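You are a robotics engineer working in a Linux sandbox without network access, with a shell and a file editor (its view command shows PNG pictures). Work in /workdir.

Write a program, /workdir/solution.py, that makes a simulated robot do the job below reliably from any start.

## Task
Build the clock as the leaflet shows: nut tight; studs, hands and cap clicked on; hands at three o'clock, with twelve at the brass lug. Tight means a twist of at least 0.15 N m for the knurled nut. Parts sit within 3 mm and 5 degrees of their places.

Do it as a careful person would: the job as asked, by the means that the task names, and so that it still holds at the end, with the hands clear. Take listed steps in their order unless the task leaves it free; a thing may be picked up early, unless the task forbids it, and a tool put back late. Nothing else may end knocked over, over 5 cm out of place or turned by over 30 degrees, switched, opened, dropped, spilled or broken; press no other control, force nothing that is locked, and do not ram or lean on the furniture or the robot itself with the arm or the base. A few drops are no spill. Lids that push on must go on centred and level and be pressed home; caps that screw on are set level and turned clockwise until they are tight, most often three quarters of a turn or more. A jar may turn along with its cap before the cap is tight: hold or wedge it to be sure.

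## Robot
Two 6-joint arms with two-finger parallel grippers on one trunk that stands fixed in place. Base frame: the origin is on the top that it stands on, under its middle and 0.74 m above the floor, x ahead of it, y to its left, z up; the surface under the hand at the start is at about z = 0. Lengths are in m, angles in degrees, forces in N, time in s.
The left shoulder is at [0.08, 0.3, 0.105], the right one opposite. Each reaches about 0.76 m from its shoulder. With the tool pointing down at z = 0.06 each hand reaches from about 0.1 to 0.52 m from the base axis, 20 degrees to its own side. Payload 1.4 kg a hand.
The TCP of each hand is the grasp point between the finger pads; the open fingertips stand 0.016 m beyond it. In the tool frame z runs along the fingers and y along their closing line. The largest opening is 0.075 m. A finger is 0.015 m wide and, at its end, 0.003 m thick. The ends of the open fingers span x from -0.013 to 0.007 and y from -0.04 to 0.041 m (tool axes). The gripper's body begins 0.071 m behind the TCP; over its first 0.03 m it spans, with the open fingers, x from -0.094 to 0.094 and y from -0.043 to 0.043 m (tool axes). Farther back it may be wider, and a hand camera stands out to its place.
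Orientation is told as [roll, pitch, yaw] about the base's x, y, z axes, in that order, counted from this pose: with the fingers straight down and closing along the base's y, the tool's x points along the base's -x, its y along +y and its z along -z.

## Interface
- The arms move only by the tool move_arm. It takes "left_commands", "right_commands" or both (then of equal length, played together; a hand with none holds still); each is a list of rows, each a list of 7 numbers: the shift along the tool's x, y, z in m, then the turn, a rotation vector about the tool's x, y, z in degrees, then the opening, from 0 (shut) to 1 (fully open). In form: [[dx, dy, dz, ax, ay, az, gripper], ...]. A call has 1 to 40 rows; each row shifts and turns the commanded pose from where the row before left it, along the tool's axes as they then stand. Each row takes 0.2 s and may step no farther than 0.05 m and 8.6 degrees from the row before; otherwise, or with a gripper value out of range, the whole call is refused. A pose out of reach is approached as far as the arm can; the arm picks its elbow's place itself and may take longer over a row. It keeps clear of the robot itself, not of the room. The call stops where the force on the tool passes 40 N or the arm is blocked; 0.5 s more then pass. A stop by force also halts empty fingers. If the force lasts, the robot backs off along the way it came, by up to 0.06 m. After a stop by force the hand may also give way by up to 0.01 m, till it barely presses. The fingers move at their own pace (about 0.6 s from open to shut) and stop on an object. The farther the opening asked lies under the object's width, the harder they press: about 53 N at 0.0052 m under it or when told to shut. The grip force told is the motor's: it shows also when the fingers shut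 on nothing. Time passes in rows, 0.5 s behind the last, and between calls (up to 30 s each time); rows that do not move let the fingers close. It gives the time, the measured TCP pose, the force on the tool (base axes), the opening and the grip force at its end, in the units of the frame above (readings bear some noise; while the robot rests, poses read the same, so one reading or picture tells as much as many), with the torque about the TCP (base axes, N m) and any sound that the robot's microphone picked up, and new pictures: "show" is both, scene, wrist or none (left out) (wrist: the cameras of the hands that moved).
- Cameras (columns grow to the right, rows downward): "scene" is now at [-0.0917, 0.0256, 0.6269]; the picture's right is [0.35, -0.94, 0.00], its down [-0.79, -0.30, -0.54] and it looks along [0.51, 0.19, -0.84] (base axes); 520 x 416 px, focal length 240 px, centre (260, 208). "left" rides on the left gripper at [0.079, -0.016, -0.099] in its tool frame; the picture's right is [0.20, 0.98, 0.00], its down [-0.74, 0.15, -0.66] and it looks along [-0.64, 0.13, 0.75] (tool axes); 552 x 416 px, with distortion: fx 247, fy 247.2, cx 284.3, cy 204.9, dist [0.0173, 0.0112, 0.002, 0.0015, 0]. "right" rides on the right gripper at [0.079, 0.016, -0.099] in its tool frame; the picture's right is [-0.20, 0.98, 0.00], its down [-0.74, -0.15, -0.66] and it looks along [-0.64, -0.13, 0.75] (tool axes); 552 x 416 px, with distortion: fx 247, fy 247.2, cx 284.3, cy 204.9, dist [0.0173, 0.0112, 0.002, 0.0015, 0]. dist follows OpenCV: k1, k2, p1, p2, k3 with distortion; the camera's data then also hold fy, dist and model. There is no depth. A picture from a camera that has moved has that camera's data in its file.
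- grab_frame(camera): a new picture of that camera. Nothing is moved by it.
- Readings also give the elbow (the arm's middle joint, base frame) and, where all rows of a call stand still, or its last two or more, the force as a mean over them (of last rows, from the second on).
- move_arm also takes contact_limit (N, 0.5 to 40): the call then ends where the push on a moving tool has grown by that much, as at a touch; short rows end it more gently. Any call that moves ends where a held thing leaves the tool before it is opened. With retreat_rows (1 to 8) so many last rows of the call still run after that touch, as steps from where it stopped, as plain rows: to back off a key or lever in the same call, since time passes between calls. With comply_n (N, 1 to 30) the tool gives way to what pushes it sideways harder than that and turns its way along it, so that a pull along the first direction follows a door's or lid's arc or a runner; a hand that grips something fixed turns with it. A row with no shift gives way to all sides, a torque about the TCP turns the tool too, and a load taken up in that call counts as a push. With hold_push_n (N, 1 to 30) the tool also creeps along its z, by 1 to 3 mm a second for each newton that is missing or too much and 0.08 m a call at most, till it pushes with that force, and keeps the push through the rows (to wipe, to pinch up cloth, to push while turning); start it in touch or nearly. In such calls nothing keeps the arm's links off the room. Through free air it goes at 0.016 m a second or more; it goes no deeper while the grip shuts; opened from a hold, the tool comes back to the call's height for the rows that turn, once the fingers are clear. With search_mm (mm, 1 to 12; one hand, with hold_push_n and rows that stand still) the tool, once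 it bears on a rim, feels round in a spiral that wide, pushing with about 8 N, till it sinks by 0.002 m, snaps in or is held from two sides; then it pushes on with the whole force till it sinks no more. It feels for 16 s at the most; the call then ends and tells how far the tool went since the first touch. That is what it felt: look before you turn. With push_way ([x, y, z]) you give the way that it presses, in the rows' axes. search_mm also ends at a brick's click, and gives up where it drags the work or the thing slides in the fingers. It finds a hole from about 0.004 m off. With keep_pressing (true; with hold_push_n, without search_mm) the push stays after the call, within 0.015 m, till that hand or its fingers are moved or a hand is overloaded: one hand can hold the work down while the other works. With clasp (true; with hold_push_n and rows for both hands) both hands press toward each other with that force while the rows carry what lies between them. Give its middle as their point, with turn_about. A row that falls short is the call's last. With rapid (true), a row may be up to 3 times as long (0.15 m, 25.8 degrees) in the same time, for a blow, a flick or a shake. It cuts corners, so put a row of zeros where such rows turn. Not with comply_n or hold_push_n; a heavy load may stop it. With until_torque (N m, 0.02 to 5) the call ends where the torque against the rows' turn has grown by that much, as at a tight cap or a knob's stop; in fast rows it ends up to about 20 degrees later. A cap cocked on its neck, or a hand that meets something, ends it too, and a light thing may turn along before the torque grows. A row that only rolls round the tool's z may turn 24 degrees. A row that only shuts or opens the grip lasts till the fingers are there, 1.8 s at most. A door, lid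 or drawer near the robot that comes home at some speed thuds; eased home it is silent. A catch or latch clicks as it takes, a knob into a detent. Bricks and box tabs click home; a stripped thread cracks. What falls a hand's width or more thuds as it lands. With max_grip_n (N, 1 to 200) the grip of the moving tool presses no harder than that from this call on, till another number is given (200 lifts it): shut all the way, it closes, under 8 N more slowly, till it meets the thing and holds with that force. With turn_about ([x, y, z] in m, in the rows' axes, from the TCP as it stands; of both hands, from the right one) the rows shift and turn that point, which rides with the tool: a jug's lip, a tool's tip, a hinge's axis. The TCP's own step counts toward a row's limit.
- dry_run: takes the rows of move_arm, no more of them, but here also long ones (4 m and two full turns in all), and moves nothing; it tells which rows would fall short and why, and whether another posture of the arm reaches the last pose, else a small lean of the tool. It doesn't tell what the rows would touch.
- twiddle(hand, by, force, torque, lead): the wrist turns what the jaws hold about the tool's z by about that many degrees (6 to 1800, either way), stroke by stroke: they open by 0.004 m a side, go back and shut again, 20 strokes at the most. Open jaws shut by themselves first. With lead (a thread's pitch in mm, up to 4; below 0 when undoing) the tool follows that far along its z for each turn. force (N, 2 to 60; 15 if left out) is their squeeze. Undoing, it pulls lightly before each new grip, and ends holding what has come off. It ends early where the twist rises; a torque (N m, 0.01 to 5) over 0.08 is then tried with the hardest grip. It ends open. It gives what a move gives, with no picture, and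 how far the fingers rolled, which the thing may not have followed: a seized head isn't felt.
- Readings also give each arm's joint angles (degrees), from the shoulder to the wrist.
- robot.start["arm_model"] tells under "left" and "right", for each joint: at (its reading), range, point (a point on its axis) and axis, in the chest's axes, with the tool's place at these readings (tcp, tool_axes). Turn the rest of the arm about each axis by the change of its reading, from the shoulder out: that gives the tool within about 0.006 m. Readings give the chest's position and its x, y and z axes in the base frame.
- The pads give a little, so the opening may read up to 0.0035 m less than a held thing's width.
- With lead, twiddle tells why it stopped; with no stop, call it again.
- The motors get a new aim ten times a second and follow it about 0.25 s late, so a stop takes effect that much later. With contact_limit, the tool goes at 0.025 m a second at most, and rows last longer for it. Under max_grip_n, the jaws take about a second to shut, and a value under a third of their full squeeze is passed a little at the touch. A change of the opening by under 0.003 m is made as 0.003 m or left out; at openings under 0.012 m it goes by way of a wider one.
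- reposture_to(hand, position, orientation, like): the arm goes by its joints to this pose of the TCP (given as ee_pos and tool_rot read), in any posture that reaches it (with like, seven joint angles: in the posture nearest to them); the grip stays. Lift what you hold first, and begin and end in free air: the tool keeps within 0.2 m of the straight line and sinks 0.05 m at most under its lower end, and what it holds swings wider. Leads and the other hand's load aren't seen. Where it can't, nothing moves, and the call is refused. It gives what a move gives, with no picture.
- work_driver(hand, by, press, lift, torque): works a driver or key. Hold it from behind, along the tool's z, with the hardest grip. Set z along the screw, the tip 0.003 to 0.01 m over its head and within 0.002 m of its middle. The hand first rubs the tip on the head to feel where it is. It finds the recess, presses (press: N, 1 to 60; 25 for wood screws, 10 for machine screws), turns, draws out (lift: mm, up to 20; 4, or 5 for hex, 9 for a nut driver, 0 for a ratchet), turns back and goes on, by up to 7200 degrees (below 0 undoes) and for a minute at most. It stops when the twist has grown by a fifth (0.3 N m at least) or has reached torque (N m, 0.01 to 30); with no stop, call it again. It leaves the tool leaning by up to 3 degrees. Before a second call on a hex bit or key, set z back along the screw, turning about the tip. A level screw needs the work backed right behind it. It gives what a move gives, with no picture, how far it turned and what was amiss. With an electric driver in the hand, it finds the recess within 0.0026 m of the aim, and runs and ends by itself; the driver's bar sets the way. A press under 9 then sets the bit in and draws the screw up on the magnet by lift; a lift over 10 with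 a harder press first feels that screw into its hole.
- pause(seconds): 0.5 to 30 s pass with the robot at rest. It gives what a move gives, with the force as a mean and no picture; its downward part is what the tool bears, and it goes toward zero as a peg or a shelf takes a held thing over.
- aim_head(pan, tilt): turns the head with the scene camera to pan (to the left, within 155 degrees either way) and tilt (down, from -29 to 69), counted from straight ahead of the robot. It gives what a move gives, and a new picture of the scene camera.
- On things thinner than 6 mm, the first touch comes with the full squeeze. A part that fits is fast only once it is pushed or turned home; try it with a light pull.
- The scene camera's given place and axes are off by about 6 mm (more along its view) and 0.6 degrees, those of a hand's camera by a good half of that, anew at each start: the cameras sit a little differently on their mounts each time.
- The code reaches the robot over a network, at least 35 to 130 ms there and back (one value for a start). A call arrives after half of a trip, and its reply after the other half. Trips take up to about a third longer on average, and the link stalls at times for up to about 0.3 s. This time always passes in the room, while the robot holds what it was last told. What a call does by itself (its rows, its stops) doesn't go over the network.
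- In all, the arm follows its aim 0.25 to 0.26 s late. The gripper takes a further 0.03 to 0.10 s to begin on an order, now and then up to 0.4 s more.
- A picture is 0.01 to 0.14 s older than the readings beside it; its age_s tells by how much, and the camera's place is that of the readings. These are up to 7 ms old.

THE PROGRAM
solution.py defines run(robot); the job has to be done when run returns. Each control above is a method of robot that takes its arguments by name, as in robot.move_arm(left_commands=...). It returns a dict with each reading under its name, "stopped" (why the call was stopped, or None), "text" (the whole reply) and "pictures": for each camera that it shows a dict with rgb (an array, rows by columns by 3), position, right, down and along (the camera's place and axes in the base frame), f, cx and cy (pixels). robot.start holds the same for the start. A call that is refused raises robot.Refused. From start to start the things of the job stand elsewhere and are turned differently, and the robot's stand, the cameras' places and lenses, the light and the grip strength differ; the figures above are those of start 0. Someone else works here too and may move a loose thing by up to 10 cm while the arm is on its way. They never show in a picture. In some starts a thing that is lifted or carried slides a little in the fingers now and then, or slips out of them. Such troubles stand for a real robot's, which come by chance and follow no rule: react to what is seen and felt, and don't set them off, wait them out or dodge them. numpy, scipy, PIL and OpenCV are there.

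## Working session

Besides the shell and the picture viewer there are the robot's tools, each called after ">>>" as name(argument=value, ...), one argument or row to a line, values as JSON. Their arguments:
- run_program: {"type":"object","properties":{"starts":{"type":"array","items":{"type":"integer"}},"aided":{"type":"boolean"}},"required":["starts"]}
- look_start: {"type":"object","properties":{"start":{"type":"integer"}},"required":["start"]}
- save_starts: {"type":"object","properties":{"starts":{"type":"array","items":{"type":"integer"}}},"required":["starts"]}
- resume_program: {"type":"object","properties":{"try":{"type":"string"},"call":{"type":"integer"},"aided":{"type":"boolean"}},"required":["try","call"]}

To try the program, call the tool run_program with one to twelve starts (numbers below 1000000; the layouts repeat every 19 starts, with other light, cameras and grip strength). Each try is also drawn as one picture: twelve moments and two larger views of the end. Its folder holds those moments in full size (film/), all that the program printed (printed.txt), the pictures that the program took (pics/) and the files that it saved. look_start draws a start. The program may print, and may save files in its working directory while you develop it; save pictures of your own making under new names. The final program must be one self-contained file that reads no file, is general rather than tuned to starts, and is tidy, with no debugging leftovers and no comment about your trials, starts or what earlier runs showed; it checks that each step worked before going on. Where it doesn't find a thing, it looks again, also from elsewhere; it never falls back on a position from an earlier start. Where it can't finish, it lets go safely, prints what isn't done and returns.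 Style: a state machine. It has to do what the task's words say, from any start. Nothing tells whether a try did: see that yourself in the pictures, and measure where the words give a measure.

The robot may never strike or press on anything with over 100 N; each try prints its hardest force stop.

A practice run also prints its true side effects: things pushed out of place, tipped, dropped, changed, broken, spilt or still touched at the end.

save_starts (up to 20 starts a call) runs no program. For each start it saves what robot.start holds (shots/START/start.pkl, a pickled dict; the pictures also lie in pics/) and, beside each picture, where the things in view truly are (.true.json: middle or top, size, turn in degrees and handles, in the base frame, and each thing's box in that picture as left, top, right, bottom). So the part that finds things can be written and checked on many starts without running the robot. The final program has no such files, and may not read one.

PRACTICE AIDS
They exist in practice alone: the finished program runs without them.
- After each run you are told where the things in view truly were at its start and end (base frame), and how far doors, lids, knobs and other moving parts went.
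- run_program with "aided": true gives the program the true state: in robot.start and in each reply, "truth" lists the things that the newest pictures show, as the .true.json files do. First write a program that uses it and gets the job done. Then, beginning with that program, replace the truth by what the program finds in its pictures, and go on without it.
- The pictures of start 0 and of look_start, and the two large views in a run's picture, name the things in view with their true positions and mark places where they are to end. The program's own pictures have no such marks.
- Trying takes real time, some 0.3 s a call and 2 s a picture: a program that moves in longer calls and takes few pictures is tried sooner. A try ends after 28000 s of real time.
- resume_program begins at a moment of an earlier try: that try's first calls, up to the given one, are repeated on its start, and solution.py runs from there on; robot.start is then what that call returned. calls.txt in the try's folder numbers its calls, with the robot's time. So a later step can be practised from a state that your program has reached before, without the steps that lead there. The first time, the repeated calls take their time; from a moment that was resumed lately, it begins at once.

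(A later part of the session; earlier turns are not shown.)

View /workdir/runs/043_start71/film.png

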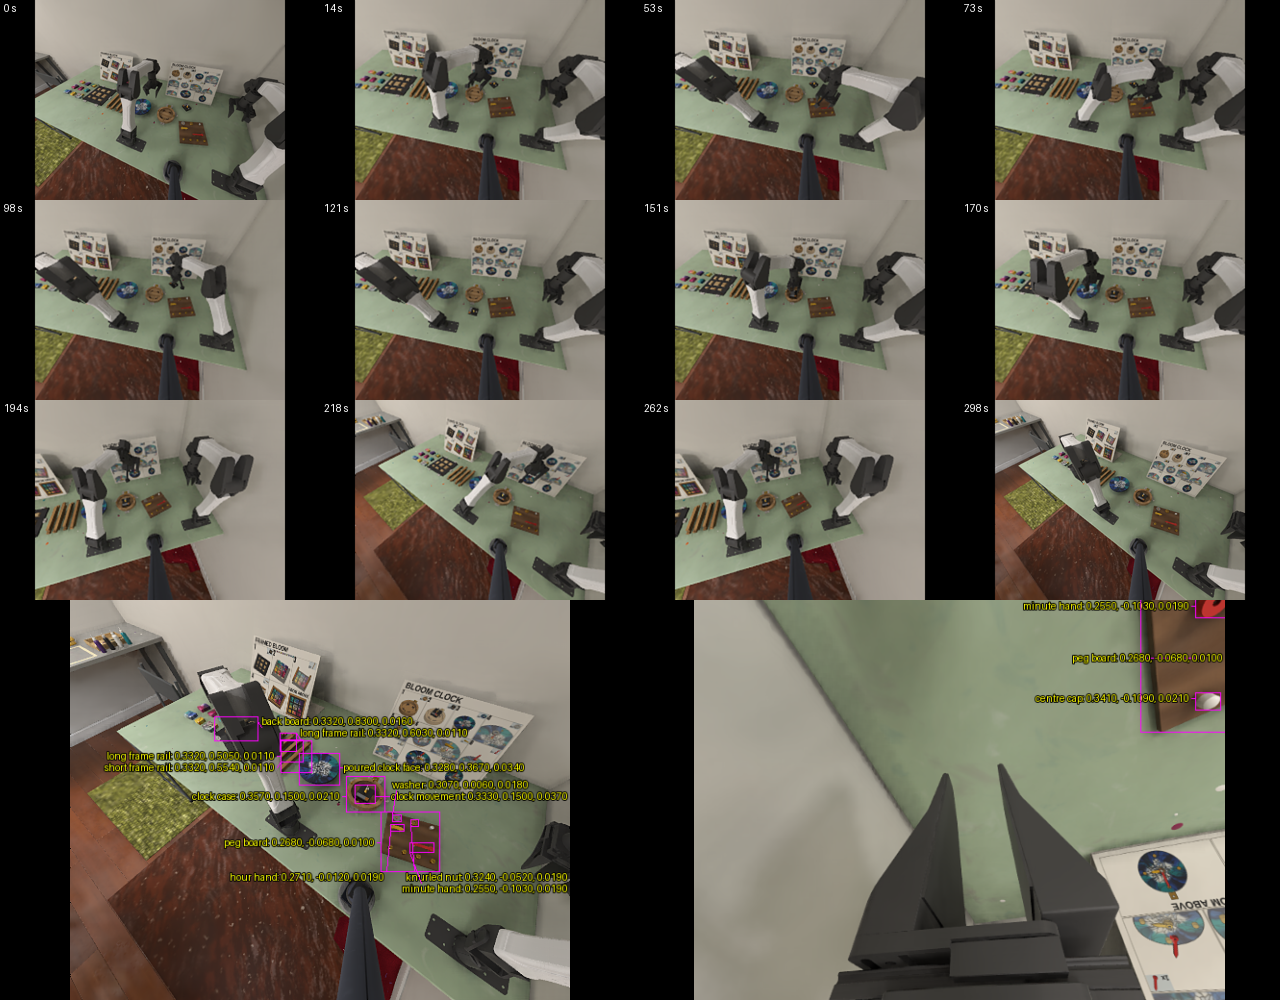

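```bash
cd /workdir; cat src/c_models.py src/c_survey.py src/f_rig.py
```

```text
# ---------------------------------------------------------------- what the things look like (sizes in mm)

PAINT = {name: np.array(rgb, float) for name, rgb in dict(
    table=(118, 135, 103), wood=(132, 109, 69), wall=(104, 93, 60), floor=(100, 80, 50), dark=(44, 33, 22),
    grey=(120, 122, 109), brass=(112, 85, 24), black=(42, 43, 38), blue=(28, 54, 76), hole=(30, 33, 27),
    board=(83, 65, 43), edge=(60, 56, 38), white=(155, 159, 142), steel=(85, 89, 78), red=(145, 43, 35),
    yellow=(165, 138, 40), orange=(134, 91, 46), mirror=(60, 62, 56)).items()}

FLOOR, GUIDE_TOP, RIM, FACE_TOP, PIN_TOP = 10, 19, 26, 34, 41
BOARD_TOP, STAND_TOP = 7, 30
COLLAR_TOP, SLEEVE_TOP, SHAFT_TOP = 45, 52, 63
PINS = [(64, 0), (0, -64), (-64, 0), (0, 64)]
FINGERTIP = 15


def sheet(outline, z):
    return np.c_[outline, np.full(len(outline), z)] * MM


def prism(outline, low, high):
    return np.vstack([sheet(outline, low), sheet(outline, high)])


def ring(radius, x=0.0, y=0.0):
    angles = np.linspace(0, 2 * np.pi, 96 if radius > 20 else 32, endpoint=False)
    return np.c_[x + radius * np.cos(angles), y + radius * np.sin(angles)]


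def oblong(x0, x1, y0, y1, pieces=1):
    corners = np.array([(x0, y0), (x1, y0), (x1, y1), (x0, y1)], float)
    return np.linspace(corners, np.roll(corners, -1, 0), pieces, endpoint=False, axis=1).reshape(-1, 2)


def cylinder(radius, low, high, x=0.0, y=0.0):
    return prism(ring(radius, x, y), low, high)


def domed(radius, low, shoulder, top_radius, top, x=0.0, y=0.0):
    return np.vstack([cylinder(radius, low, shoulder, x, y), sheet(ring(top_radius, x, y), top)])


def block(x0, x1, y0, y1, low, high):
    return prism(oblong(x0, x1, y0, y1), low, high)


def placed(solids, pose):
    return [solid._replace(corners=carry(pose, solid.corners)) for solid in solids]


def untraced(solids):
    return [solid._replace(traced=False) for solid in solids]


def clock_hand(paint, length, shoulder, half_width):
    outline = np.array([(0, -half_width), (shoulder, -half_width), (length, 0), (shoulder, half_width),
                        (0, half_width)])
    return [Solid(prism(outline, 2, 4.7), paint), Solid(cylinder(8, 0, 6), paint)]


CLAMPS = ([Solid(sheet(oblong(70, 112, -13, 13), 2.5), 'brass')]
          + [Solid(sheet(oblong(84, 116, 12.8 * side, 28.8 * side), 7.5), 'grey') for side in (-1, 1)]
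          + [Solid(carry(turn(z=angle * DEG), sheet(oblong(73, 89, -16, 16), 7.5)), 'grey')
             for angle in (60, 180, 300)])
TUB = [Solid(cylinder(72, 0, RIM), 'wall', False), Solid(sheet(ring(60), RIM), 'floor', False)]
GUIDES = [Solid(block(x0 * along - 4, 36.2 * along - 4, y0 * across, 32.2 * across, FLOOR + 0.6, GUIDE_TOP), 'dark')
          for along in (-1, 1) for across in (-1, 1) for x0, y0 in ((32.6, 15.2), (20.8, 28.6))]
RIM_BAND = [Solid(sheet(np.vstack([ring(72), [(72, 0), (56.7, 0)], ring(56.7)[::-1]]), RIM), 'wood', convex=False)]
CASE_PINS = [Solid(domed(2.8, RIM, PIN_TOP - 0.5, 1.8, PIN_TOP + 0.5, x, y), 'brass') for x, y in PINS]
CASE = CLAMPS + TUB + GUIDES + RIM_BAND + CASE_PINS
BOARD_OUTLINE = oblong(-90, 90, -81.5, 81.5, 6)
BOARD = [Solid(sheet(BOARD_OUTLINE, 0), 'edge', traced=False, convex=False),
         Solid(sheet(BOARD_OUTLINE, BOARD_TOP), 'board', convex=False)]
MOVEMENT_BOX = [Solid(block(-35.45, 27.4, -27.5, 27.5, 0.4, 16), 'black'),
                Solid(sheet(np.array([(25.7, 0), (15.2, 7.3), (15.2, -7.3)]), 16), 'white'),
                Solid(sheet(oblong(-33.6, -19.2, -12.3, 24.8), 16), 'grey'),
                Solid(sheet(oblong(-33.6, -19.2, -24.8, -12.3), 16), 'orange')]
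SPINDLE = [Solid(cylinder(4.75, 16, 34.8), 'brass'), Solid(cylinder(3.25, 34.8, 41.6), 'white'),
           Solid(cylinder(2, 41.6, 52.9), 'steel')]
MOVEMENT = MOVEMENT_BOX + SPINDLE
FACE = ([Solid(cylinder(85, 0, 8), 'blue')] + [Solid(sheet(ring(3.6, x, y), 8), 'hole') for x, y in PINS]
        + [Solid(sheet(ring(20), 8), 'white', False), Solid(sheet(ring(5.3), 8), 'hole')])
WASHER = [Solid(sheet(ring(13.8), 3), 'mirror')]
NUT = [Solid(cylinder(11.3, 0, 6), 'brass')]
STUD = [Solid(domed(6.8, 0, 8.8, 5.5, 10), 'brass')]
HOUR_HAND = clock_hand('yellow', 42, 30, 6)
MINUTE_HAND = clock_hand('red', 68, 55.5, 4.5)
CAP = [Solid(domed(6.2, 0, 6.7, 5.1, 8.3), 'white')]

Part = namedtuple('Part', 'model width hold stock seat ledges probe')
"""width: between the fingers; hold: of the fingertips above its bottom; stock: its place on the peg board;
seat: its place in the case; ledges: heights above the seat where it can catch on its way down;
probe: how far off the middle it is sure to rest on the first ledge."""
PARTS = {
    'movement': Part(MOVEMENT, 56, 3, None, at(0, 0, FLOOR), (9,), 0),
    'face': Part(FACE, 8, 2, None, at(0, 0, RIM), (), 0),
    'washer': Part(WASHER, 28, -3, at(-60, 58.8, 16), at(0, 0, FACE_TOP), (29, 18, 11), 8),
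    'nut': Part(NUT, 23, -1, at(0, 58.8, 16), at(0, 0, 37), (26, 15), 7),
    **{'stud at %d' % hour: Part(STUD, 14, 3, at(x, -61.4, 16), at(*pin, FACE_TOP), (7,), 4.5)
       for hour, x, pin in zip((12, 3, 6, 9), (-66, -22, 22, 66), PINS)},
    'hour hand': Part(HOUR_HAND, 16, 1.5, at(-70, 18.4, 16), at(0, 0, COLLAR_TOP, -90), (18, 7), 5),
    'minute hand': Part(MINUTE_HAND, 16, 1.5, at(60, -21.4, 16, 180), at(0, 0, SLEEVE_TOP), (11,), 4.5),
    'cap': Part(CAP, 12, 2.5, at(60, 58.8, 16), at(0, 0, 58), (5,), 3.5)}
HANDS = ('hour hand', 'minute hand')
POINTED = ('movement', *HANDS)


def resting(name, place):
    """The pose of a part on a flat top: a hand tips over until its point touches."""
    droop = {'hour hand': 3.5 * DEG, 'minute hand': 2 * DEG}.get(name, 0.0)
    return levelled(place) @ shift(z=8 * MM * droop) @ turn(y=droop)


def clock(fitted):
    """The case with these parts on it."""
    def seated(name):
        return placed(PARTS[name].model, PARTS[name].seat) if name in fitted else []

    def spindle(index, low):
        piece = placed(SPINDLE, PARTS['movement'].seat)[index]
        return [piece._replace(corners=np.maximum(piece.corners, (-1, -1, low * MM)))]

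    if 'face' not in fitted:
        return CLAMPS + TUB + GUIDES + RIM_BAND + seated('movement') + CASE_PINS
    solids = seated('face')
    for name, (x, y) in zip(list(PARTS)[4:8], PINS):
        solids += seated(name) or [Solid(domed(2.8, FACE_TOP, PIN_TOP - 0.5, 1.8, PIN_TOP + 0.5, x, y), 'brass')]
    solids += seated('washer') + (seated('nut') or spindle(0, 37 if 'washer' in fitted else FACE_TOP))
    solids += seated('hour hand') or spindle(1, COLLAR_TOP)
    return solids + seated('minute hand') + (seated('cap') or spindle(2, 58 if 'minute hand' in fitted else 0))


def fingertips(opening):
    """The ends of both fingers, in the tool frame."""
    corners = [(6.5, 0, 13.5), (5, 0, 15), (-5.4, 0, 15), (6.5, 2.4, 13.5), (5, 2.4, 15), (-5.4, 2.4, 15),
               (6.5, 0, -10), (-26.8, 0, -10), (5.9, 7, -10), (-26.8, 9, -10)]
    return [Solid(np.array([(x, side * (opening / 2 / MM + 0.2 + y), z) for x, y, z in corners]) * MM, 'black')
            for side in (-1, 1)]


def gripper_shape(opening, tips=True):
    """Convex pieces of the gripper, in the tool frame."""
    pieces = [block(-90, 20, -65, 65, -100, -58)]
    sections = [(-10, -28, 9), (-30, -46, 16), (-60, -60, 27)]
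    for side in (-1, 1):
        for pair in zip(sections, sections[1:]):
            pieces.append(np.array([(x, side * (opening / 2 / MM + y), z) for z, far, thick in pair
                                    for x in (7, far) for y in (0, thick)]) * MM)
    return pieces + [solid.corners for solid in fingertips(opening) if tips]


# ---------------------------------------------------------------- finding things roughly, by colour and outline

def colour_mask(picture, kind):
    """Where the picture shows one kind of surface."""
    rgb = picture.rgb + 2
    red, blue, light = np.log(rgb[..., 0] / rgb[..., 1]), np.log(rgb[..., 2] / rgb[..., 1]), rgb.mean(2)
    masks = {'brown': (red > 0.06) & (blue < -0.25) & (light > 30),
             'blue': (blue - red > 0.25) & (red < -0.2),
             'black': (light < 62) & (abs(red) < 0.2) & (abs(blue + 0.1) < 0.25),
             'white': (light > 85) & (abs(red - 0.01) < 0.085) & (blue > -0.22),
             'mirror': (abs(light - 62) < 30) & (abs(red - 0.02) < 0.11) & (abs(blue + 0.14) < 0.12),
             'brass': (abs(red - 0.22) < 0.24) & (blue < -0.62),
             'yellow': (abs(red - 0.18) < 0.15) & (blue < -0.8) & (light > 55),
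             'red': red > 0.65}
    return masks[kind] & ~cover_mask(picture)


def find_outline(picture, kind, outline, height, headings=(0,), area=(0, 0.66, -0.42, 0.48), cell=3 * MM):
    """Scores and poses at which an outline (mm) at this height is filled and its surroundings are not; best first."""
    reach = int(np.abs(outline).max() * 1.42 * MM / cell) + 8
    xs, ys = (np.arange(low - reach * cell, high + reach * cell, cell) for low, high in (area[:2], area[2:]))
    pixels = picture.project(np.stack(np.meshgrid(xs, ys, [height * MM], indexing='ij'), -1)[:, :, 0])
    plan = picture.sample(pixels, colour_mask(picture, kind).astype(np.float32)) * picture.inside(pixels)
    scores = []
    for yaw in headings:
        inner = np.zeros((2 * reach + 1, 2 * reach + 1), np.uint8)
        fill(inner, (outline @ rotation((0, 0, yaw))[:2, :2].T * MM / cell)[:, ::-1] + reach, 1)
        outer = cv2.dilate(inner, cv2.getStructuringElement(cv2.MORPH_ELLIPSE, (13, 13))) - inner
        scores.append(cv2.filter2D(plan, -1, inner / inner.sum() - outer / outer.sum())[reach:-reach, reach:-reach])
    best, found = np.max(scores, 0), []
    for _ in range(4):
        i, j = np.unravel_index(best.argmax(), best.shape)
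        yaw = headings[np.argmax([score[i, j] for score in scores])]
        found.append((float(best[i, j]), shift(xs[i + reach], ys[j + reach]) @ turn(z=yaw)))
        cv2.circle(best, (int(j), int(i)), reach // 2, -1, -1)
    return found


def coverage(picture, solids, pose):
    """How much of what is in view of a model of one paint has that paint's colour."""
    mask = np.zeros((picture.height, picture.width), np.uint8)
    for solid in placed(solids, pose):
        fill(mask, silhouette(picture, solid.corners)[1], 1)
    shown = (cv2.erode(mask, np.ones((3, 3), np.uint8)) > 0) & ~cover_mask(picture)
    return float(colour_mask(picture, solids[0].paint)[shown].sum() / max(shown.sum(), 30))


def find_part(picture, name, ground, around, radius):
    """Scores and poses at which a small part may lie on a flat top at this height."""
    model = PARTS[name].model
    corners = np.vstack([solid.corners for solid in model]) / MM
    outline = cv2.convexHull(corners[:, :2].astype(np.float32))[:, 0]
    headings = np.arange(0, 360, 10) * DEG if name in HANDS else [0]
    area = (np.array([-radius, radius]) + around[:2, None]).ravel()
    found = find_outline(picture, model[0].paint, outline, ground / MM + 0.7 * corners[:, 2].max(), headings, area,
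                         1.5 * MM)
    return [(score, resting(name, shift(z=ground) @ pose)) for score, pose in found]


OUTLINES = {'case': ('brown', ring(73), 20, [0]),
            'board': ('brown', BOARD_OUTLINE, BOARD_TOP, np.arange(-180, 0, 3) * DEG),
            'face': ('blue', ring(85), 36, [0]),
            'movement': ('black', oblong(-33, 33, -30, 30), 10, np.arange(0, 90, 15) * DEG),
            'leaflet': ('white', oblong(0, 30, -215, 215), 0, np.arange(-30, 31, 2) * DEG)}


# ---------------------------------------------------------------- the bench as the cameras see it

UNSURE = np.array([10, 10, 6, 2, 2, 3]) * POSE_UNITS
KNOWN = np.array([5, 5, 3, 0.8, 0.8, 2]) * POSE_UNITS
LYING = np.array([8, 8, 0.3, 0.1, 0.1, 6]) * POSE_UNITS
SLID = np.array([4, 0.7, 4, 0.05, 0.05, 0.05]) * POSE_UNITS
SLID_AND_TURNED = np.array([4, 0.7, 4, 0.5, 6, 1.5]) * POSE_UNITS
STEADY = 0.2 * POSE_UNITS
SHIFTED = np.array([1, 1, 0.01, 0.01, 0.01, 0.01]) * POSE_UNITS
STOCKED_BOARD = BOARD + [solid for name in HANDS for solid in placed(PARTS[name].model, PARTS[name].stock)]


def fit_face(picture, guess, spread, reach, span=8):
    """The face: first its disc, then the turn at which its four holes show."""
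    disc = fit_model(picture, FACE[:1] + FACE[5:], guess, spread, reach)
    holes = recognise(picture, untraced(FACE[:1]) + FACE[1:5], turnings(disc.pose, 2, span), SHIFTED, 2)
    fit = fit_model(picture, FACE, frame(disc.pose[:3, 3], holes.pose[:3, :3]), spread)
    log('face', disc.quality, holes.quality, fit.quality, pp(fit.pose), near('face', fit.pose))
    return fit._replace(quality=min(fit.quality, 2 * holes.quality))


def fit_before(picture, model, guess, spread, reach, scenery):
    """Fit a model that stands out against other solids, which are given in the base frame."""
    return fit_model(picture, untraced(placed(scenery, inverse(guess))) + model, guess, spread, reach)


class Rig(Bench):
    """Finds things, and learns from them how the arms' readings are off."""

    def __init__(self, robot):
        super().__init__(robot)
        self.calibration = Calibration([self.left, self.right])
        self.fingers_seen = set()

    def scan(self, pan):
        """Likely places of the large things, by the head camera."""
        for arm in (self.left, self.right):
            self.park(arm)
        picture = Picture(self.robot.aim_head(pan=pan, tilt=58)['pictures']['scene'])
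        for arm in (self.left, self.right):
            picture.cover += [ball[:3] + ball[3] * block(-1, 1, -1, 1, -1, 1) / MM
                              for ball in chain(*arm.hull(arm.joints))]
            picture.cover.append(arm.pivots[0] * [1, 1, 0] + block(-60, 55, -110, 110, 0, 30))
        picture.cover.append(np.vstack([cylinder(55, 0, 20), block(-200, 0, -45, 45, 0, 1)]))
        found = {name: find_outline(picture, *how) for name, how in OUTLINES.items()}
        log('scan', {name: [(round(score, 2), *(pose[:2, 3] / MM).round().tolist()) for score, pose in some[:2]] for name, some in found.items()})
        return {name: [pose @ at(0, 0, STAND_TOP * (name == 'face')) for score, pose in some if score > 0.2]
                for name, some in found.items()}

    def see_fingers(self, arm, picture):
        cover, picture.cover = picture.cover, picture.cover[:-2]
        fit = fit_model(picture, fingertips(arm.opening), arm.tool, [4, 4, 4, 0.05, 0.05, 0.05] * POSE_UNITS, reach=16)
        picture.cover = cover
        log('fingers', arm.side, fit.quality, difference(arm.tool, fit.pose)[:3] / MM)
        if fit.quality > 0.75 and self.calibration.saw_fingers(arm, picture, fit):
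            self.fingers_seen.add(arm.side)

    def see_mark(self, arm, picture, name, fit):
        """Take in a fit of the case or the board."""
        log('mark', arm.side, name, fit.quality, difference(self.places[name], fit.pose) / POSE_UNITS)
        if fit.quality < 0.55:
            return False
        taken = self.calibration.saw_mark(arm, name, picture, fit)
        self.places.update({mark: self.calibration.mark(mark) for mark in self.calibration.marks})
        log('   taken', taken, pp(self.places[name]), near(name, self.places[name]))
        return taken

    def walk_round(self, arm, name, views):
        """Pictures of the case or the board from several sides. They also show where the fingers are."""
        pictures = []
        for turned, height, back in views:
            picture = self.view(arm, self.places[name][:3, 3], height, turned * DEG, back)
            if picture is not None:
                self.see_fingers(arm, picture)
                pictures.append(picture)
        return pictures

    def identify(self, arm, name, pictures):
        """Find out which way round the case or the board lies, by the picture that shows it best."""
        guess, model = self.places[name], CASE if name == 'case' else STOCKED_BOARD
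        guesses = turnings(guess, 5) if name == 'case' else [each for quarter in turnings(guess, 90)
                                                             for each in turnings(quarter, 3, 6)]
        fits = [recognise(arm.locate(picture), model, guesses, UNSURE, 45) for picture in pictures]
        log('identify', name, [(round(fit.quality, 2), round(heading(fit.pose) / DEG)) for fit in fits], near(name, guess))
        best = max(fits, key=lambda fit: fit.quality, default=None)
        if best is None or best.quality < 0.65:
            raise Setback('the %s is not to be made out' % name)
        self.calibration.add_mark(name, best.pose)
        self.places[name] = self.calibration.mark(name)

    def study(self, arm, name, pictures):
        """Learn from pictures of the case or the board; tells in how many of them it was seen."""
        seen = 0
        for picture in pictures:
            fit = fit_model(arm.locate(picture), CASE if name == 'case' else BOARD, self.places[name], UNSURE, 30)
            seen += self.see_mark(arm, picture, name, fit)
        return seen

    def scenery(self):
        """What may lie behind a part in a picture, in the base frame."""
        return placed(BOARD, self.places['board']) + placed(clock(self.fitted), self.case)

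    def see_board(self, picture):
        """The board's pose by this picture, or None."""
        fit = fit_model(picture, BOARD, self.places['board'], UNSURE, 30)
        log('board', fit.quality, fit.count, difference(self.places['board'], fit.pose) / POSE_UNITS)
        return fit.pose if fit.quality > 0.75 else None

    def see_part(self, picture, name, guess, reach, least=0.42):
        """Where a part lies that is expected at a pose, or None."""
        scenery = placed(self.scenery(), frame((guess - self.places.get(name, guess))[:3, 3]))
        fit = fit_before(picture, PARTS[name].model, guess, LYING, reach, scenery)
        log('see', name, fit.quality, fit.count, difference(guess, fit.pose) / POSE_UNITS, near(name, fit.pose))
        if fit.quality < least or fit.count < 8:
            return None
        turned = heading(fit.pose) - heading(guess) if name in POINTED else 0.0
        return frame((*fit.pose[:2, 3], guess[2, 3])) @ turn(z=turned) @ frame(axes=guess[:3, :3])

    def views(self, point, height, turns=(0,)):
        """Pictures of a place from these sides, each by the nearer hand that can show it."""
        arms = sorted((self.left, self.right), key=lambda arm: norm(point - arm.pivots[0]) + 0.1 * (arm is self.right))
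        for turned in turns:
            for arm in arms:
                picture = self.view(arm, point, height, turned * DEG, 0.01)
                if picture is not None:
                    yield picture
                    break

    def spot(self, picture, name, around, radius):
        """Where a picture shows the colour and outline of a small part, away from the other things; best first."""
        posts = self.posts([name])
        found = [(score, pose) for ground in np.array([0, BOARD_TOP, FACE_TOP]) * MM
                 for score, pose in find_part(picture, name, ground, around, radius)
                 if score > 0.33 and self.ground(pose[:3, 3]) == ground
                 and post_gaps(np.array([(*pose[:2, 3], ground + 2 * MM, 0)]), posts) > 0]
        log('spot', name, [(round(score, 2), *(pose[:3, 3] / MM).round().tolist()) for score, pose in found], near(name, frame(around)))
        return [pose for _, pose in sorted(found, key=lambda each: -each[0])]

    def confirm(self, name, guess):
        """The place of a small part by a close look at where it seems to lie, or None."""
        for picture in self.views(guess[:3, 3], guess[2, 3] + 0.06):
            for closer in self.spot(picture, name, guess[:3, 3], 0.02)[:1]:
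                place = self.see_part(picture, name, closer, 8)
                if place is not None and coverage(picture, PARTS[name].model, place) > 0.45:
                    return place
        return None

    def search(self, name, around):
        """Where a small part lies, by views of the place where it was last and then of the whole bench; or None."""
        bench = [(x, y, 0) for y in (0, 0.2, -0.2, 0.4) for x in (0.22, 0.42)] + [(0.07, 0.13, 0), (0.07, -0.13, 0)]
        for point, turns in [(around * [1, 1, 0], (0, 75, -75)), *((np.array(each), (0,)) for each in bench)]:
            for picture in self.views(point, 0.13, turns):
                for guess in self.spot(picture, name, point, 0.15)[:2]:
                    place = self.confirm(name, guess)
                    if place is not None:
                        return place
        return None

    def see_clock(self, picture, hidden=()):
        """The case's pose by a picture of it and all that is on it, partly behind solids given in the base frame."""
        model = clock(self.fitted) + untraced(placed(hidden, inverse(self.case)))
        fit = fit_model(picture, model, self.case, KNOWN, 10)
        log('clock', fit.quality, difference(self.case, fit.pose) / POSE_UNITS, near('case', fit.pose))
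        if fit.quality < 0.5:
            raise Setback('the clock is not to be seen where it stood')
        return fit

    def see_seated(self, picture, name):
        """How a part on the clock is shifted and turned from its seat; None if the picture does not show it there."""
        part = PARTS[name]
        others = [each for each in self.fitted if each != name]
        case = self.see_clock(picture, placed(part.model, self.case @ part.seat)).pose
        seat = case @ part.seat
        fit = max((fit_before(picture, part.model, guess, LYING, 8, placed(clock(others), case))
                   for guess in (turnings(seat, 8, 40) if name in HANDS else [seat])), key=lambda each: each.quality)
        covered = fit.quality - 0.15 if name in POINTED else coverage(picture, part.model, seat)
        log('inspect', name, fit.quality, covered, difference(seat, fit.pose) / POSE_UNITS, near(name, fit.pose))
        if covered < 0.45:
            return None
        return difference(seat, fit.pose) * (fit.quality > 0.6)

    def follow_case(self, picture, fit):
        self.calibration.loosen('case')
        self.see_mark(self.left, picture, 'case', fit)

    def seat_by_picture(self, picture, name, case, hidden):
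        """A part's seat in the case's frame, moved to where the spindle or the pin shows."""
        seat = PARTS[name].seat
        if name == 'movement':
            return seat
        model = [solid._replace(traced=solid.traced and np.abs(solid.corners - seat[:3, 3])[:, :2].max() < 0.013
                                and solid.paint != 'hole') for solid in clock(self.fitted)]
        fit = fit_model(picture, model + untraced(placed(hidden, inverse(case))), case, SHIFTED)
        log('seat', fit.quality, fit.count, difference(case, fit.pose)[:2] / MM)
        sound = fit.quality > 0.65 and norm(difference(case, fit.pose)[:2]) < MM
        return inverse(case) @ fit.pose @ seat if sound else seat
```

```bash
cd /workdir; for s in 74:666 77:538 79:690; do r=${s%:*}; c=${s#*:}; echo "=== $r"; awk -v c=$c '{n=$1; gsub(/[\[\]]/,"",n); if (n+0>=c-14 && n+0<=c+10) print}' runs/043_start$r/log.txt | grep -v settle | cut -c1-200; done; echo; grep -n "^\[\(6[0-9]\|7[0-5]\)\]" runs/043_start71/log.txt | cut -c1-200 | tail -22
```

```text
=== 74
[652]    touch 0.00 0.95 [-0.2, 1.1, 0.2]
[653]    touch 2.00 0.74 [-0.3, -0.7, 0.1]
[654]    touch 4.00 2.54 [-0.6, 1.3, 2.4]
[655]    touch 6.00 4.35 [0.3, 1.5, 6.1]
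[655]   ground off 2.27
[656] see minute hand 0.83 117 [-2.52  0.04 -0.05 -0.    0.01  0.11] T<[190. 146.   2.] -31.0 2 [-2.  7.]>
[661] see minute hand 0.85 112 [-0.11  0.05  0.02 -0.   -0.01 -0.19] T<[190. 146.   2.] -31.0 2 [-2.  7.]>
[662] grip left tip [175.9 116.7   4.1] F [0.4, 0.5, 0.0] T [-0.02, -0.03, 0.04] open 15.3 9.10
[663] grip left tip [176.1 116.9   4.5] F [0.3, 0.3, 0.0] T [0.02, 0.0, -0.01] open 14.7 54.30
[664] see minute hand 1.00 30 [ 1.1  -0.32 -0.01 -0.    0.    0.4 ] T<[190. 146.   3.] -31.0 2 [-2.  7.]>
[664] held [-1.3 -0.3 16.5] [-179.9   -0.1  179.7]
[665] ===== SET_ON minute hand t=1045
[665] travel left via 0 room 0.00 height 81.55
[666]   ~ move_arm stopped in row 5 (left hand): the held thing left the tool; the commanded pose is now the measured one
[666] SETBACK minute hand the left hand was stopped in row 5 (left hand): the held thing left the tool
[666] ===== RECOVER minute hand t=1046
[666] recover left tip [176.1 118.5  80.4] F [-1.8, -0.5, -2.3] T [-0.01, -0.01, 0.01] open 0.0 45.80
[667] TRUTH minute hand [([0.195, 0.15, 0.002], -37.0, 2, [-0.002, 0.007])]
[670] ===== SEARCH minute hand t=1050
[670] travel left via 0 room 0.00 height 46.00
[672] spot minute hand [(0.71, 178.0, 124.0, 0.0), (0.64, 215.0, 165.0, 0.0)] T<[195. 150.   2.] -37.0 2 [-2.  7.]>
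[672] travel left via 0 room 0.00 height 46.00
[674] spot minute hand [(0.71, 177.0, 125.0, 0.0)] T<[195. 150.   2.] -37.0 2 [-2.  7.]>
[674] see minute hand 1.00 115 [ 1.16 -3.81  0.05 -0.   -0.    3.3 ] T<[195. 150.   2.] -37.0 2 [-2.  7.]>
[674] ===== PICK minute hand t=1058
[674] travel left via 0 room 0.00 height 46.00
[676] see minute hand 0.93 101 [ 1.29  1.88  0.04  0.   -0.01  0.3 ] T<[195. 150.   2.] -37.0 2 [-2.  7.]>
=== 77
[524] see minute hand 0.97 98 [ 0.65 -2.36  0.06 -0.   -0.01 -0.32] T<[197. 146.   2.] -31.0 2 [-2.  7.]>
[526]    touch 0.00 -0.75 [-0.7, -1.0, 0.1]
[527]    touch 2.00 0.34 [0.4, -1.3, 1.9]
[528]    touch 4.00 2.24 [1.9, 0.4, 3.0]
[529]    touch 6.00 4.15 [0.4, 0.5, 4.5]
[529]   ground off 2.06
[530] see minute hand 0.89 109 [-1.01 -1.03 -0.03 -0.    0.01  0.32] T<[197. 146.   2.] -31.0 2 [-2.  7.]>
[533] see minute hand 0.89 107 [ 0.14  0.31 -0.02 -0.    0.01 -0.05] T<[197. 146.   2.] -31.0 2 [-2.  7.]>
[534] grip left tip [183.3 118.2   4.7] F [0.6, 0.1, -0.7] T [0.0, -0.01, -0.02] open 15.4 11.00
[535] grip left tip [183.2 118.2   4.7] F [-0.6, -0.2, 0.1] T [0.0, 0.01, -0.02] open 14.7 54.80
[536] see minute hand 1.00 45 [-0.05 -0.15  0.    0.   -0.    1.18] T<[197. 146.   2.] -30.0 2 [-2.  7.]>
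[536] held [ 0.2 -0.2 17.1] [-179.9    0.1  178.9]
[537] ===== SET_ON minute hand t=790
[537] travel left via 0 room 0.00 height 82.10
[538]   ~ move_arm stopped in row 5 (left hand): the held thing left the tool; the commanded pose is now the measured one
[538] SETBACK minute hand the left hand was stopped in row 5 (left hand): the held thing left the tool
[538] ===== RECOVER minute hand t=792
[538] recover left tip [182.5 119.5  78.9] F [-0.8, 2.1, -1.4] T [-0.02, 0.03, -0.04] open 0.0 44.10
[539] TRUTH minute hand [([0.192, 0.149, 0.002], -19.0, 2, [-0.002, 0.007])]
[542] ===== SEARCH minute hand t=795
[542] travel left via 0 room 0.00 height 46.00
[544] spot minute hand [(0.7, 183.0, 118.0, 0.0), (0.62, 201.0, 169.0, 0.0)] T<[192. 149.   2.] -19.0 2 [-2.  7.]>
[544] travel left via 0 room 0.00 height 46.00
[546] spot minute hand [(0.72, 182.0, 117.0, 0.0)] T<[192. 149.   2.] -19.0 2 [-2.  7.]>
[546] see minute hand 1.00 117 [ 0.81 -1.39  0.08  0.   -0.    0.87] T<[192. 149.   2.] -19.0 2 [-2.  7.]>
[546] ===== PICK minute hand t=803
[546] travel left via 0 room 0.00 height 46.00
[548] see minute hand 0.96 146 [-0.46  0.61  0.14  0.   -0.    0.05] T<[192. 149.   2.] -19.0 2 [-2.  7.]>
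=== 79
[676]    touch 0.00 1.20 [0.0, 1.2, 0.3]
[677]    touch 2.00 0.86 [2.0, 0.6, 0.6]
[678]    touch 4.00 0.97 [0.8, 0.0, -0.5]
[679]    touch 6.00 2.27 [1.6, 0.6, 3.0]
[680]    touch 8.00 4.27 [0.6, 0.8, 4.3]
[680]   ground off 0.21
[681] see minute hand 0.84 108 [-1.23 -0.18 -0.09 -0.    0.01  0.3 ] T<[ 378. -153.   19.] -2.0 0 [16. 22.]>
[686] see minute hand 0.92 111 [ 0.19 -0.25 -0.09 -0.    0.01 -0.39] T<[ 378. -153.   19.] -2.0 0 [16. 22.]>
[687] grip right tip [ 377.8 -183.6   19.5] F [-0.7, 0.2, -0.3] T [-0.01, 0.01, 0.0] open 15.0 14.70
[688] grip right tip [ 377.8 -183.4   19.5] F [-0.2, -0.7, 0.1] T [0.0, -0.04, -0.01] open 14.7 52.80
[689] see minute hand 0.96 45 [-0.59  0.23 -0.01  0.    0.   -0.22] T<[ 378. -153.   19.] -3.0 0 [16. 22.]>
[689] held [ 0.5  0.2 16. ] [-179.8    0.1 -179.3]
[690]   ~ move_arm stopped in row 3 (right hand): the held thing left the tool; the commanded pose is now the measured one
[690] SETBACK minute hand the right hand was stopped in row 3 (right hand): the held thing left the tool
[690] ===== RECOVER minute hand t=992
[690] recover right tip [ 377.7 -184.    37.9] F [-0.9, -0.9, -1.2] T [-0.02, -0.04, -0.01] open 0.0 43.30
[691] TRUTH minute hand [([0.38, -0.153, 0.019], -6.0, 0, [0.016, 0.022])]
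[694] ===== SEARCH minute hand t=996
[694] travel right via 0 room 0.00 height 46.00
[696] see minute hand 1.00 87 [-0.51  1.63 -0.   -0.   -0.   -4.33] T<[ 380. -153.   19.] -6.0 0 [16. 22.]>
[696] ===== PICK minute hand t=1000
[696] travel right via 0 room 0.00 height 46.00
[698] board 0.98 266 [-0.53 -0.54  0.35 -0.75  0.17  0.19]
[698] see minute hand 0.98 101 [-0.42  0.76 -0.05 -0.    0.01 -0.19] T<[ 380. -153.   19.] -6.0 0 [16. 22.]>
[700]    touch 0.00 2.69 [-0.4, -0.4, 0.8]

87:[60] see movement 0.92 468 [-1.38  0.27 -0.82 -0.04 -0.04  0.12] T<[190. 124.  27.] 174.0 0 [ 0. 53.]>
88:[62]    settle [-0.3 -0.8  1.3]
89:[63]    settle [ 0.3 -1.3  1.2]
90:[64]    settle [ 0.2 -1.   0.7]
91:[65]    settle [-0.2 -0.5 -0.7]
92:[66] see movement 0.91 452 [-0.07 -0.5  -0.74 -0.05 -0.04  0.03] T<[190. 124.  27.] 174.0 0 [ 0. 53.]>
93:[67] grip left tip [190.7 120.2   6.1] F [0.0, -0.5, -0.3] T [0.01, -0.01, -0.03] open 55.9 8.80
94:[68] grip left tip [190.7 120.4   6.1] F [0.2, 0.6, 0.1] T [0.02, 0.0, -0.03] open 55.1 46.40
95:[69] see movement 0.91 379 [ 0.28 -0.1  -0.5  -0.02 -0.03  0.02] T<[191. 124.  27.] 175.0 0 [ 0. 53.]>
96:[69] held [-3.7 -0.1 17.3] [180.   -0.1 179.9]
97:[70] ===== SET_ON movement t=144
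98:[70] travel left via 0 room 0.00 height 60.27
99:[72] clock 0.80 [-0.48  1.66 -1.34  0.29  0.14  0.12] T<[357. 150.  21.] -90.0 0 [ 0. 41.]>
100:[72] in hand 0.79 0.92 379 [-0.61 -0.    1.67  0.53  0.11  0.07] T<[334. 148.  64.] -91.0 1 [37. 91.]>
101:[72] mark left case 0.80 [-0.48  1.66 -1.34  0.29  0.14  0.12]
102:[72]    taken True [337.8 151.7   0. ] [ 0.   0.  -0.6] T<[357. 150.  21.] -90.0 0 [ 0. 41.]>
103:[74]   ~ move_arm stopped in row 1 (left hand): the held thing left the tool; the commanded pose is now the measured one
104:[74] SETBACK movement the left hand was stopped in row 1 (left hand): the held thing left the tool
105:[74] ===== RECOVER movement t=152
106:[74] recover left tip [333.4 151.   28. ] F [1.6, 0.2, 0.9] T [0.0, -0.01, -0.07] open 8.5 50.30
107:[75] TRUTH movement [([0.333, 0.15, 0.037], -90.0, 0, [0.01, 0.063])]
```

```bash
cd /workdir; grep -l "left the tool\|slipped" runs/0[2-4]*/log.txt | while read f; do echo "$f: $(grep -e 'SETBACK.*left the tool' -e 'SETBACK.*slipped' $f | cut -c1-110 | tr '\n' '|')"; done | grep -v "042_" ; sed -n '70,76p' runs/043_start71/calls.txt | cut -c1-400
```

```text
runs/027_start6/log.txt: [43] SETBACK movement the right hand did not get there (stopped in row 19 (right hand): the held thing left th|
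runs/027_start8/log.txt: [41] SETBACK movement the right hand did not get there (stopped in row 5 (right hand): the held thing left the|
runs/028_start11/log.txt: [1022] SETBACK cap the left hand did not get there (stopped in row 14 (left hand): the held thing left the too|[1046] SETBACK cap the left hand did not get there (stopped in row 3 (left hand): the held thing left the tool|
runs/028_start16/log.txt: [85] SETBACK face the right hand did not get there (stopped in row 5 (right hand): the held thing left the too|
runs/029_start16/log.txt: [85] SETBACK face the right hand did not get there (stopped in row 5 (right hand): the held thing left the too|
runs/032_start35/log.txt: [490] SETBACK movement the left hand was stopped in row 34 (left hand): the held thing left the tool|
runs/034_start20/log.txt: [69] SETBACK movement the left hand was stopped in row 9 (left hand): the held thing left the tool|[261] SETBACK washer the left hand was stopped in row 1 (left hand): the held thing left the tool|
runs/037_start46/log.txt: [148] SETBACK washer the left hand was stopped in row 1 (left hand): the held thing left the tool|
runs/037_start47/log.txt: [85] SETBACK movement the left hand was stopped in row 4 (left hand): the held thing left the tool|[666] SETBACK minute hand the left hand was stopped in row 6 (left hand): the held thing left the tool|
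runs/038_start52/log.txt: [469] SETBACK stud at 9 the left hand was stopped in row 6 (left hand): the held thing left the tool|
runs/041_start55/log.txt: [72] SETBACK movement the left hand was stopped in row 10 (left hand): the held thing left the tool|
runs/041_start60/log.txt: [244] SETBACK nut the left hand was stopped in row 12 (left hand): the held thing left the tool|
runs/043_start71/log.txt: [74] SETBACK movement the left hand was stopped in row 1 (left hand): the held thing left the tool|
runs/043_start74/log.txt: [666] SETBACK minute hand the left hand was stopped in row 5 (left hand): the held thing left the tool|
runs/043_start77/log.txt: [538] SETBACK minute hand the left hand was stopped in row 5 (left hand): the held thing left the tool|
runs/043_start79/log.txt: [690] SETBACK minute hand the right hand was stopped in row 3 (right hand): the held thing left the tool|
70 144.5 s move_arm
71 150.0 s move_arm
72 150.1 s grab_frame
73 151.4 s move_arm
74 151.8 s move_arm
75 152.0 s grab_frame
76 152.8 s move_arm
```

```bash
cd /workdir; for d in runs/03[2478]_* runs/04[13]_*; do s=$(grep -h SETBACK $d/log.txt | sed 's/^\[[0-9]*\] SETBACK //' | cut -c1-70 | uniq -c | tr -s ' ' | tr '\n' '|'); [ -n "$s" ] && echo "$(basename $d) $(tail -n 3 $d/printed.txt | grep -c built): $s"; done | cut -c1-330; cat dev/drop.py; cat dev/landed.py; sed -n 1,100p dev/rec.py
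```

```text
032_start20 0:  1 nut the left hand was stopped in row 1 (left hand): the force on the t| 7 stud at 3 the stud at 3 does not come to rest where it should|
032_start22 1:  1 movement the movement is not to be found|
032_start35 0:  1 None the case is not to be made out| 3 movement the movement does not go on| 1 movement the left hand was stopped in row 34 (left hand): the held thi| 3 movement the movement is not to be found|
032_start36 1:  1 stud at 9 the stud at 9 is not where it lay|
032_start37 1:  1 movement the movement does not go on| 1 nut the fingers did not close on the nut| 1 nut the left hand was stopped in row 1 (left hand): the force on the t|
034_start20 1:  1 movement the left hand was stopped in row 9 (left hand): the held thin| 1 washer the left hand was stopped in row 1 (left hand): the held thing | 1 stud at 3 the stud at 3 does not go on| 1 hour hand the hour hand has been moved|
034_start28 1:  1 movement the movement is not to be found|
034_start29 1:  1 stud at 9 the stud at 9 is not where it lay|
034_start31 0:  7 face the face is not where it lay|
034_start33 1:  5 movement the movement is not where it lay| 1 stud at 3 the stud at 3 does not go on|
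034_start38 1:  1 movement the movement is not where it lay|
037_start40 1:  1 stud at 12 the left hand cannot reach the place|
037_start43 1:  1 movement the movement is not where it lay| 1 washer the fingers did not close on the washer|
037_start44 0:  6 movement the movement does not go on| 1 movement the movement has been moved|
037_start45 0:  1 movement the movement is not where it lay| 6 movement the movement is not to be found|
037_start46 0:  1 washer the fingers did not close on the washer| 1 washer the left hand was stopped in row 1 (left hand): the held thing | 1 washer the fingers did not close on the washer| 4 washer the washer is not to be found|
037_start47 1:  1 movement the movement is not to be found| 1 movement the left hand was stopped in row 4 (left hand): the held thin| 1 stud at 9 the stud at 9 does not come to rest where it should| 1 minute hand the left hand was stopped in row 6 (left hand): the held t|
038_start44 1:  1 movement the movement is not where it lay|
038_start51 1:  1 stud at 12 the left hand cannot reach the place|
038_start52 0:  1 movement the movement is not where it lay| 1 stud at 9 the left hand was stopped in row 6 (left hand): the held thi| 5 stud at 9 the stud at 9 lies out of reach| 1 stud at 9 the stud at 9 is not to be found|
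038_start53 0:  1 face the face has not gone down over the pins| 6 face the face is not to be found|
038_start54 1:  1 movement the movement does not go on|
038_start55 0:  1 washer the washer is not where it lay| 6 washer the washer is not to be found|
038_start57 1:  1 movement the movement is not where it lay|
038_start58 1:  1 stud at 12 the left hand cannot reach the place|
041_start55 1:  1 movement the left hand was stopped in row 10 (left hand): the held thi| 2 stud at 3 the left hand cannot reach the place|
041_start60 1:  1 nut the left hand was stopped in row 12 (left hand): the held thing le|
041_start63 1:  1 face the face is not to be seen in the fingers|
041_start65 1:  1 cap the cap does not go on|
043_start71 0:  1 movement the left hand was stopped in row 1 (left hand): the held thin| 6 movement the movement is not to be found|
043_start73 1:  1 nut the nut does not come to rest where it should|
043_start74 1:  1 minute hand the left hand was stopped in row 5 (left hand): the held t|
043_start77 1:  1 minute hand the left hand was stopped in row 5 (left hand): the held t|
043_start79 1:  1 minute hand the right hand was stopped in row 3 (right hand): the held|

_set_on = Job.set_on
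_DROPPED = set()
def _drop(self):
    """open the fingers in mid-carry"""
    rng = np.random.default_rng(int(self.arm.reply['time_s'] * 10))
    arm = self.arm; real = arm.robot; k = int(rng.integers(3, 13))
    class Hook:
        Refused = real.Refused
        def __getattr__(s, n): return getattr(real, n)
        def move_arm(s, **kw):
            rows = kw['left_commands']; j = min(k, len(rows) - 4)
            kw['left_commands'] = [r[:6] + [r[6] if i < j else (self.width + 0.006) / FULL_OPENING] for i, r in enumerate(rows[:j + 3])]
            arm._note(real.move_arm(**kw)); arm.aim = arm.read_tool()
            raise Setback('dropped on purpose in row %d' % j)
    arm.robot = Hook()
    try: _set_on(self)
    except Setback as e:
        arm.robot = real; arm.set_grip(0); raise
def _set_on2(self):
    if self.name in _DROPPED or not DROP(self): return _set_on(self)
    _DROPPED.add(self.name)
    try: _drop(self)
    except Setback as e:
        if not SKIP: raise
        arm, rig = self.arm, self.rig; tip = tip_of(arm.tool); self.held = None
        ROBOT.pause(seconds=3); arm.rise(0.04); rig.park(arm); ROBOT.truth.pop(_NAMES.get(self.name, 'hour stud'), None); ROBOT.aim_head(pan=10, tilt=62)
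        log('LANDED', self.name, e, (tip / MM).round(), truth(_NAMES.get(self.name, 'hour stud')))
        _DONE.append(self.name)
        self.name = next((n for n in list(PARTS)[2:] if n not in _DONE), None)
        return State.FINISH if self.name is None else State.PICK
_DONE = []
Job.set_on = _set_on2
import sys,glob,re,ast,numpy as np
for d in sorted(glob.glob('/workdir/runs/%s*'%sys.argv[1])):
    seen=[]
    for l in open(d+'/log.txt'):
        if 'LANDED' in l:
            m=re.search(r'LANDED (.*?) dropped on purpose in row (\d+) \[(.*?)\] (.*)',l)
            if not m: print(l[:150]); continue
            T=[t for t in ast.literal_eval(m.group(4)) if not (abs(t[3][0]-.016)<.001 and t[2]<3) and all(np.linalg.norm(np.subtract(t[0],s))>.003 for s in seen)]
            seen+=[t[0] for t in T]
            print(d[-2:],m.group(1),'row',m.group(2),'tip',m.group(3).split(),[([int(c*1000) for c in t[0]],'tilt',t[2],[int(z*1000) for z in t[3]]) for t in T])
        elif 'SETBACK' in l or 'Traceback' in l: print('  ',l.strip()[:120])

# ---- development recorder
import pickle, traceback, os
np.set_printoptions(suppress=True, linewidth=200, precision=2)
_LOG, _CALLS, _FITS, _MOVES = [], [], [], []
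_BASE = [0]
def ncall(): return _BASE[0] + len(_CALLS)
def log(*a):
    _LOG.append('[%d] ' % ncall() + ' '.join(('%.2f' % x) if isinstance(x, float) else str(x) for x in a))
def pp(pose):
    return '%s %s' % ((pose[:3, 3] / MM).round(1), Rotation.from_matrix(pose[:3, :3]).as_euler('xyz', degrees=True).round(1))
def true_pose(name, i=0):
    t = ROBOT.truth[name][i]
    return frame(np.r_[t['centre'][:2], t['foot_top_z'][0]]) @ turn(z=t['yaw'] * DEG)
def truth(name):
    return [(t['centre'], t['yaw'], t['tilt'], t['foot_top_z']) for t in ROBOT.truth.get(name, [])]
def state(arm, tag=''):
    r = arm.reply; s = arm.side
    log(tag, s, 'tip', (tip_of(arm.tool) / MM).round(1), 'F', r[s + '_force'], 'T', r[s + '_ft_torque'], 'open %.1f' % (r[s + '_opening'] / MM), r[s + '_finger_force'])
class Recorder:
    def __init__(self, robot):
        self._r = robot; self.start = robot.start; self.Refused = robot.Refused; self.truth = {}; self._see(robot.start)
    def _see(self, reply):
        names = {}
        for t in reply.get('truth') or []: names.setdefault(t['name'], []).append(t)
        self.truth.update(names)
    def __getattr__(self, name):
        def call(**kw):
            reply = getattr(self._r, name)(**kw); self._see(reply)
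            slim = {k: v for k, v in reply.items() if k != 'pictures'}
            slim['pictures'] = {c: {k: v for k, v in p.items() if k != 'rgb'} for c, p in (reply.get('pictures') or {}).items()}
            _CALLS.append((name, kw, slim))
            extra = [l for l in reply.get('text', '').split('\n') if l and not l.startswith(('heard: none', 'time_s', 'left_', 'right_', 'chest', 'head pan', 'stopped: None', 'stops so far', 'left joints allow', 'right joints allow'))]
            if extra and name not in ('grab_frame', 'aim_head'): log('  ~', name, ' | '.join(extra)[:330])
            return reply
        return call
_fit_model = fit_model
def fit_model(picture, solids, guess, spread, *a, **k):
    fit = _fit_model(picture, solids, guess, spread, *a, **k)
    _FITS.append(dict(call=picture.call, pose=picture.pose, cover=[c.astype(np.float32) for c in picture.cover] , solids=solids, guess=guess, spread=spread, a=a, k=k, fit=fit))
    return fit
_init = Picture.__init__
def _new_init(self, data):
    _init(self, data); self.call = ncall()
Picture.__init__ = _new_init
_LOOKS = {}
_arm_look = Arm.look
def _new_look(self):
    p = _arm_look(self); _LOOKS[ncall()] = dict(pose=p.pose, cover=[c.astype(np.float32) for c in p.cover], tool=self.tool, opening=self.opening); return p
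Arm.look = _new_look
_NAMES = {'washer': 'washer', 'nut': 'knurled nut', 'hour hand': 'hour hand', 'minute hand': 'minute hand', 'cap': 'centre cap', 'movement': 'clock movement', 'face': 'poured clock face', 'case': 'clock case', 'board': 'peg board'}
def near(name, pose):
    ts = ROBOT.truth.get(_NAMES.get(name, 'hour stud'), [])
    if not ts: return ''
    t = min(ts, key=lambda t: norm(np.array(t['centre'][:2]) - pose[:2, 3])); return 'T<%s %s %s %s>' % ((np.array(t['centre']) * 1000).round(), t['yaw'], t['tilt'], (np.array(t['foot_top_z']) * 1000).round())
log_arm = state
class _P(pickle.Pickler):
    def persistent_id(self, o):
        if o is ROBOT: return 'robot'
        if isinstance(o, type) and o.__name__ in ('Job', 'Rig', 'Arm', 'Calibration'): return o.__name__
        if isinstance(o, dict) and 'pictures' in o and 'time_s' in o: return ('reply', {k: v for k, v in o.items() if k != 'pictures'})
    def reducer_override(self, o):
        if type(o).__name__ in ('Job', 'Rig', 'Arm', 'Calibration'): return object.__new__, (type(o),), o.__dict__
        return NotImplemented
class _U(pickle.Unpickler):
    def persistent_load(self, i): return ROBOT if i == 'robot' else i[1] if isinstance(i, tuple) else globals()[i]
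def log_state(job, st):
    log('=====', st.name, job.name, 't=%.0f' % max(a.reply['time_s'] for a in (job.rig.left, job.rig.right)))
    with open('ck_%d_%s.pkl' % (ncall(), st.name), 'wb') as f: _P(f).dump((job, st.name, ncall(), ROBOT.truth))
    open('log.txt', 'w').write('\n'.join(_LOG) + '\n')
    if STOP and STOP(job, st): raise KeyboardInterrupt
_run = run
def run(robot):
    global ROBOT
    ROBOT = Recorder(robot)
    try:
        if RESUME:
            job, st, _BASE[0], known = _U(open(RESUME, 'rb')).load(); ROBOT.truth = {**known, **ROBOT.truth}; job.run(State[{'TURN_FACE': 'CHECK_FACE'}.get(st, st)])
        else: _run(ROBOT)
    except KeyboardInterrupt: pass
    except Exception: log(traceback.format_exc()); print(traceback.format_exc()[-600:])
    open('log.txt', 'w').write('\n'.join(_LOG) + '\n')
    seen = {}
    for f in _FITS: f['fit'] = tuple(f['fit']); f['solids'] = seen.setdefault(id(f['solids']), (f['solids'], [tuple(s) for s in f['solids']]))[1]
    pickle.dump(dict(base=_BASE[0], calls=_CALLS, fits=_FITS, looks=_LOOKS, start={k: v for k, v in robot.start.items() if k != 'pictures'}), open('rec.pkl', 'wb'))
def log_loss(job):
    rig, arm = job.rig, job.arm
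    try:
        arm.look()
        log('TRUTH', job.name, truth(_NAMES.get(job.name, 'hour stud')))
    except Setback as e: log('again', e)
```

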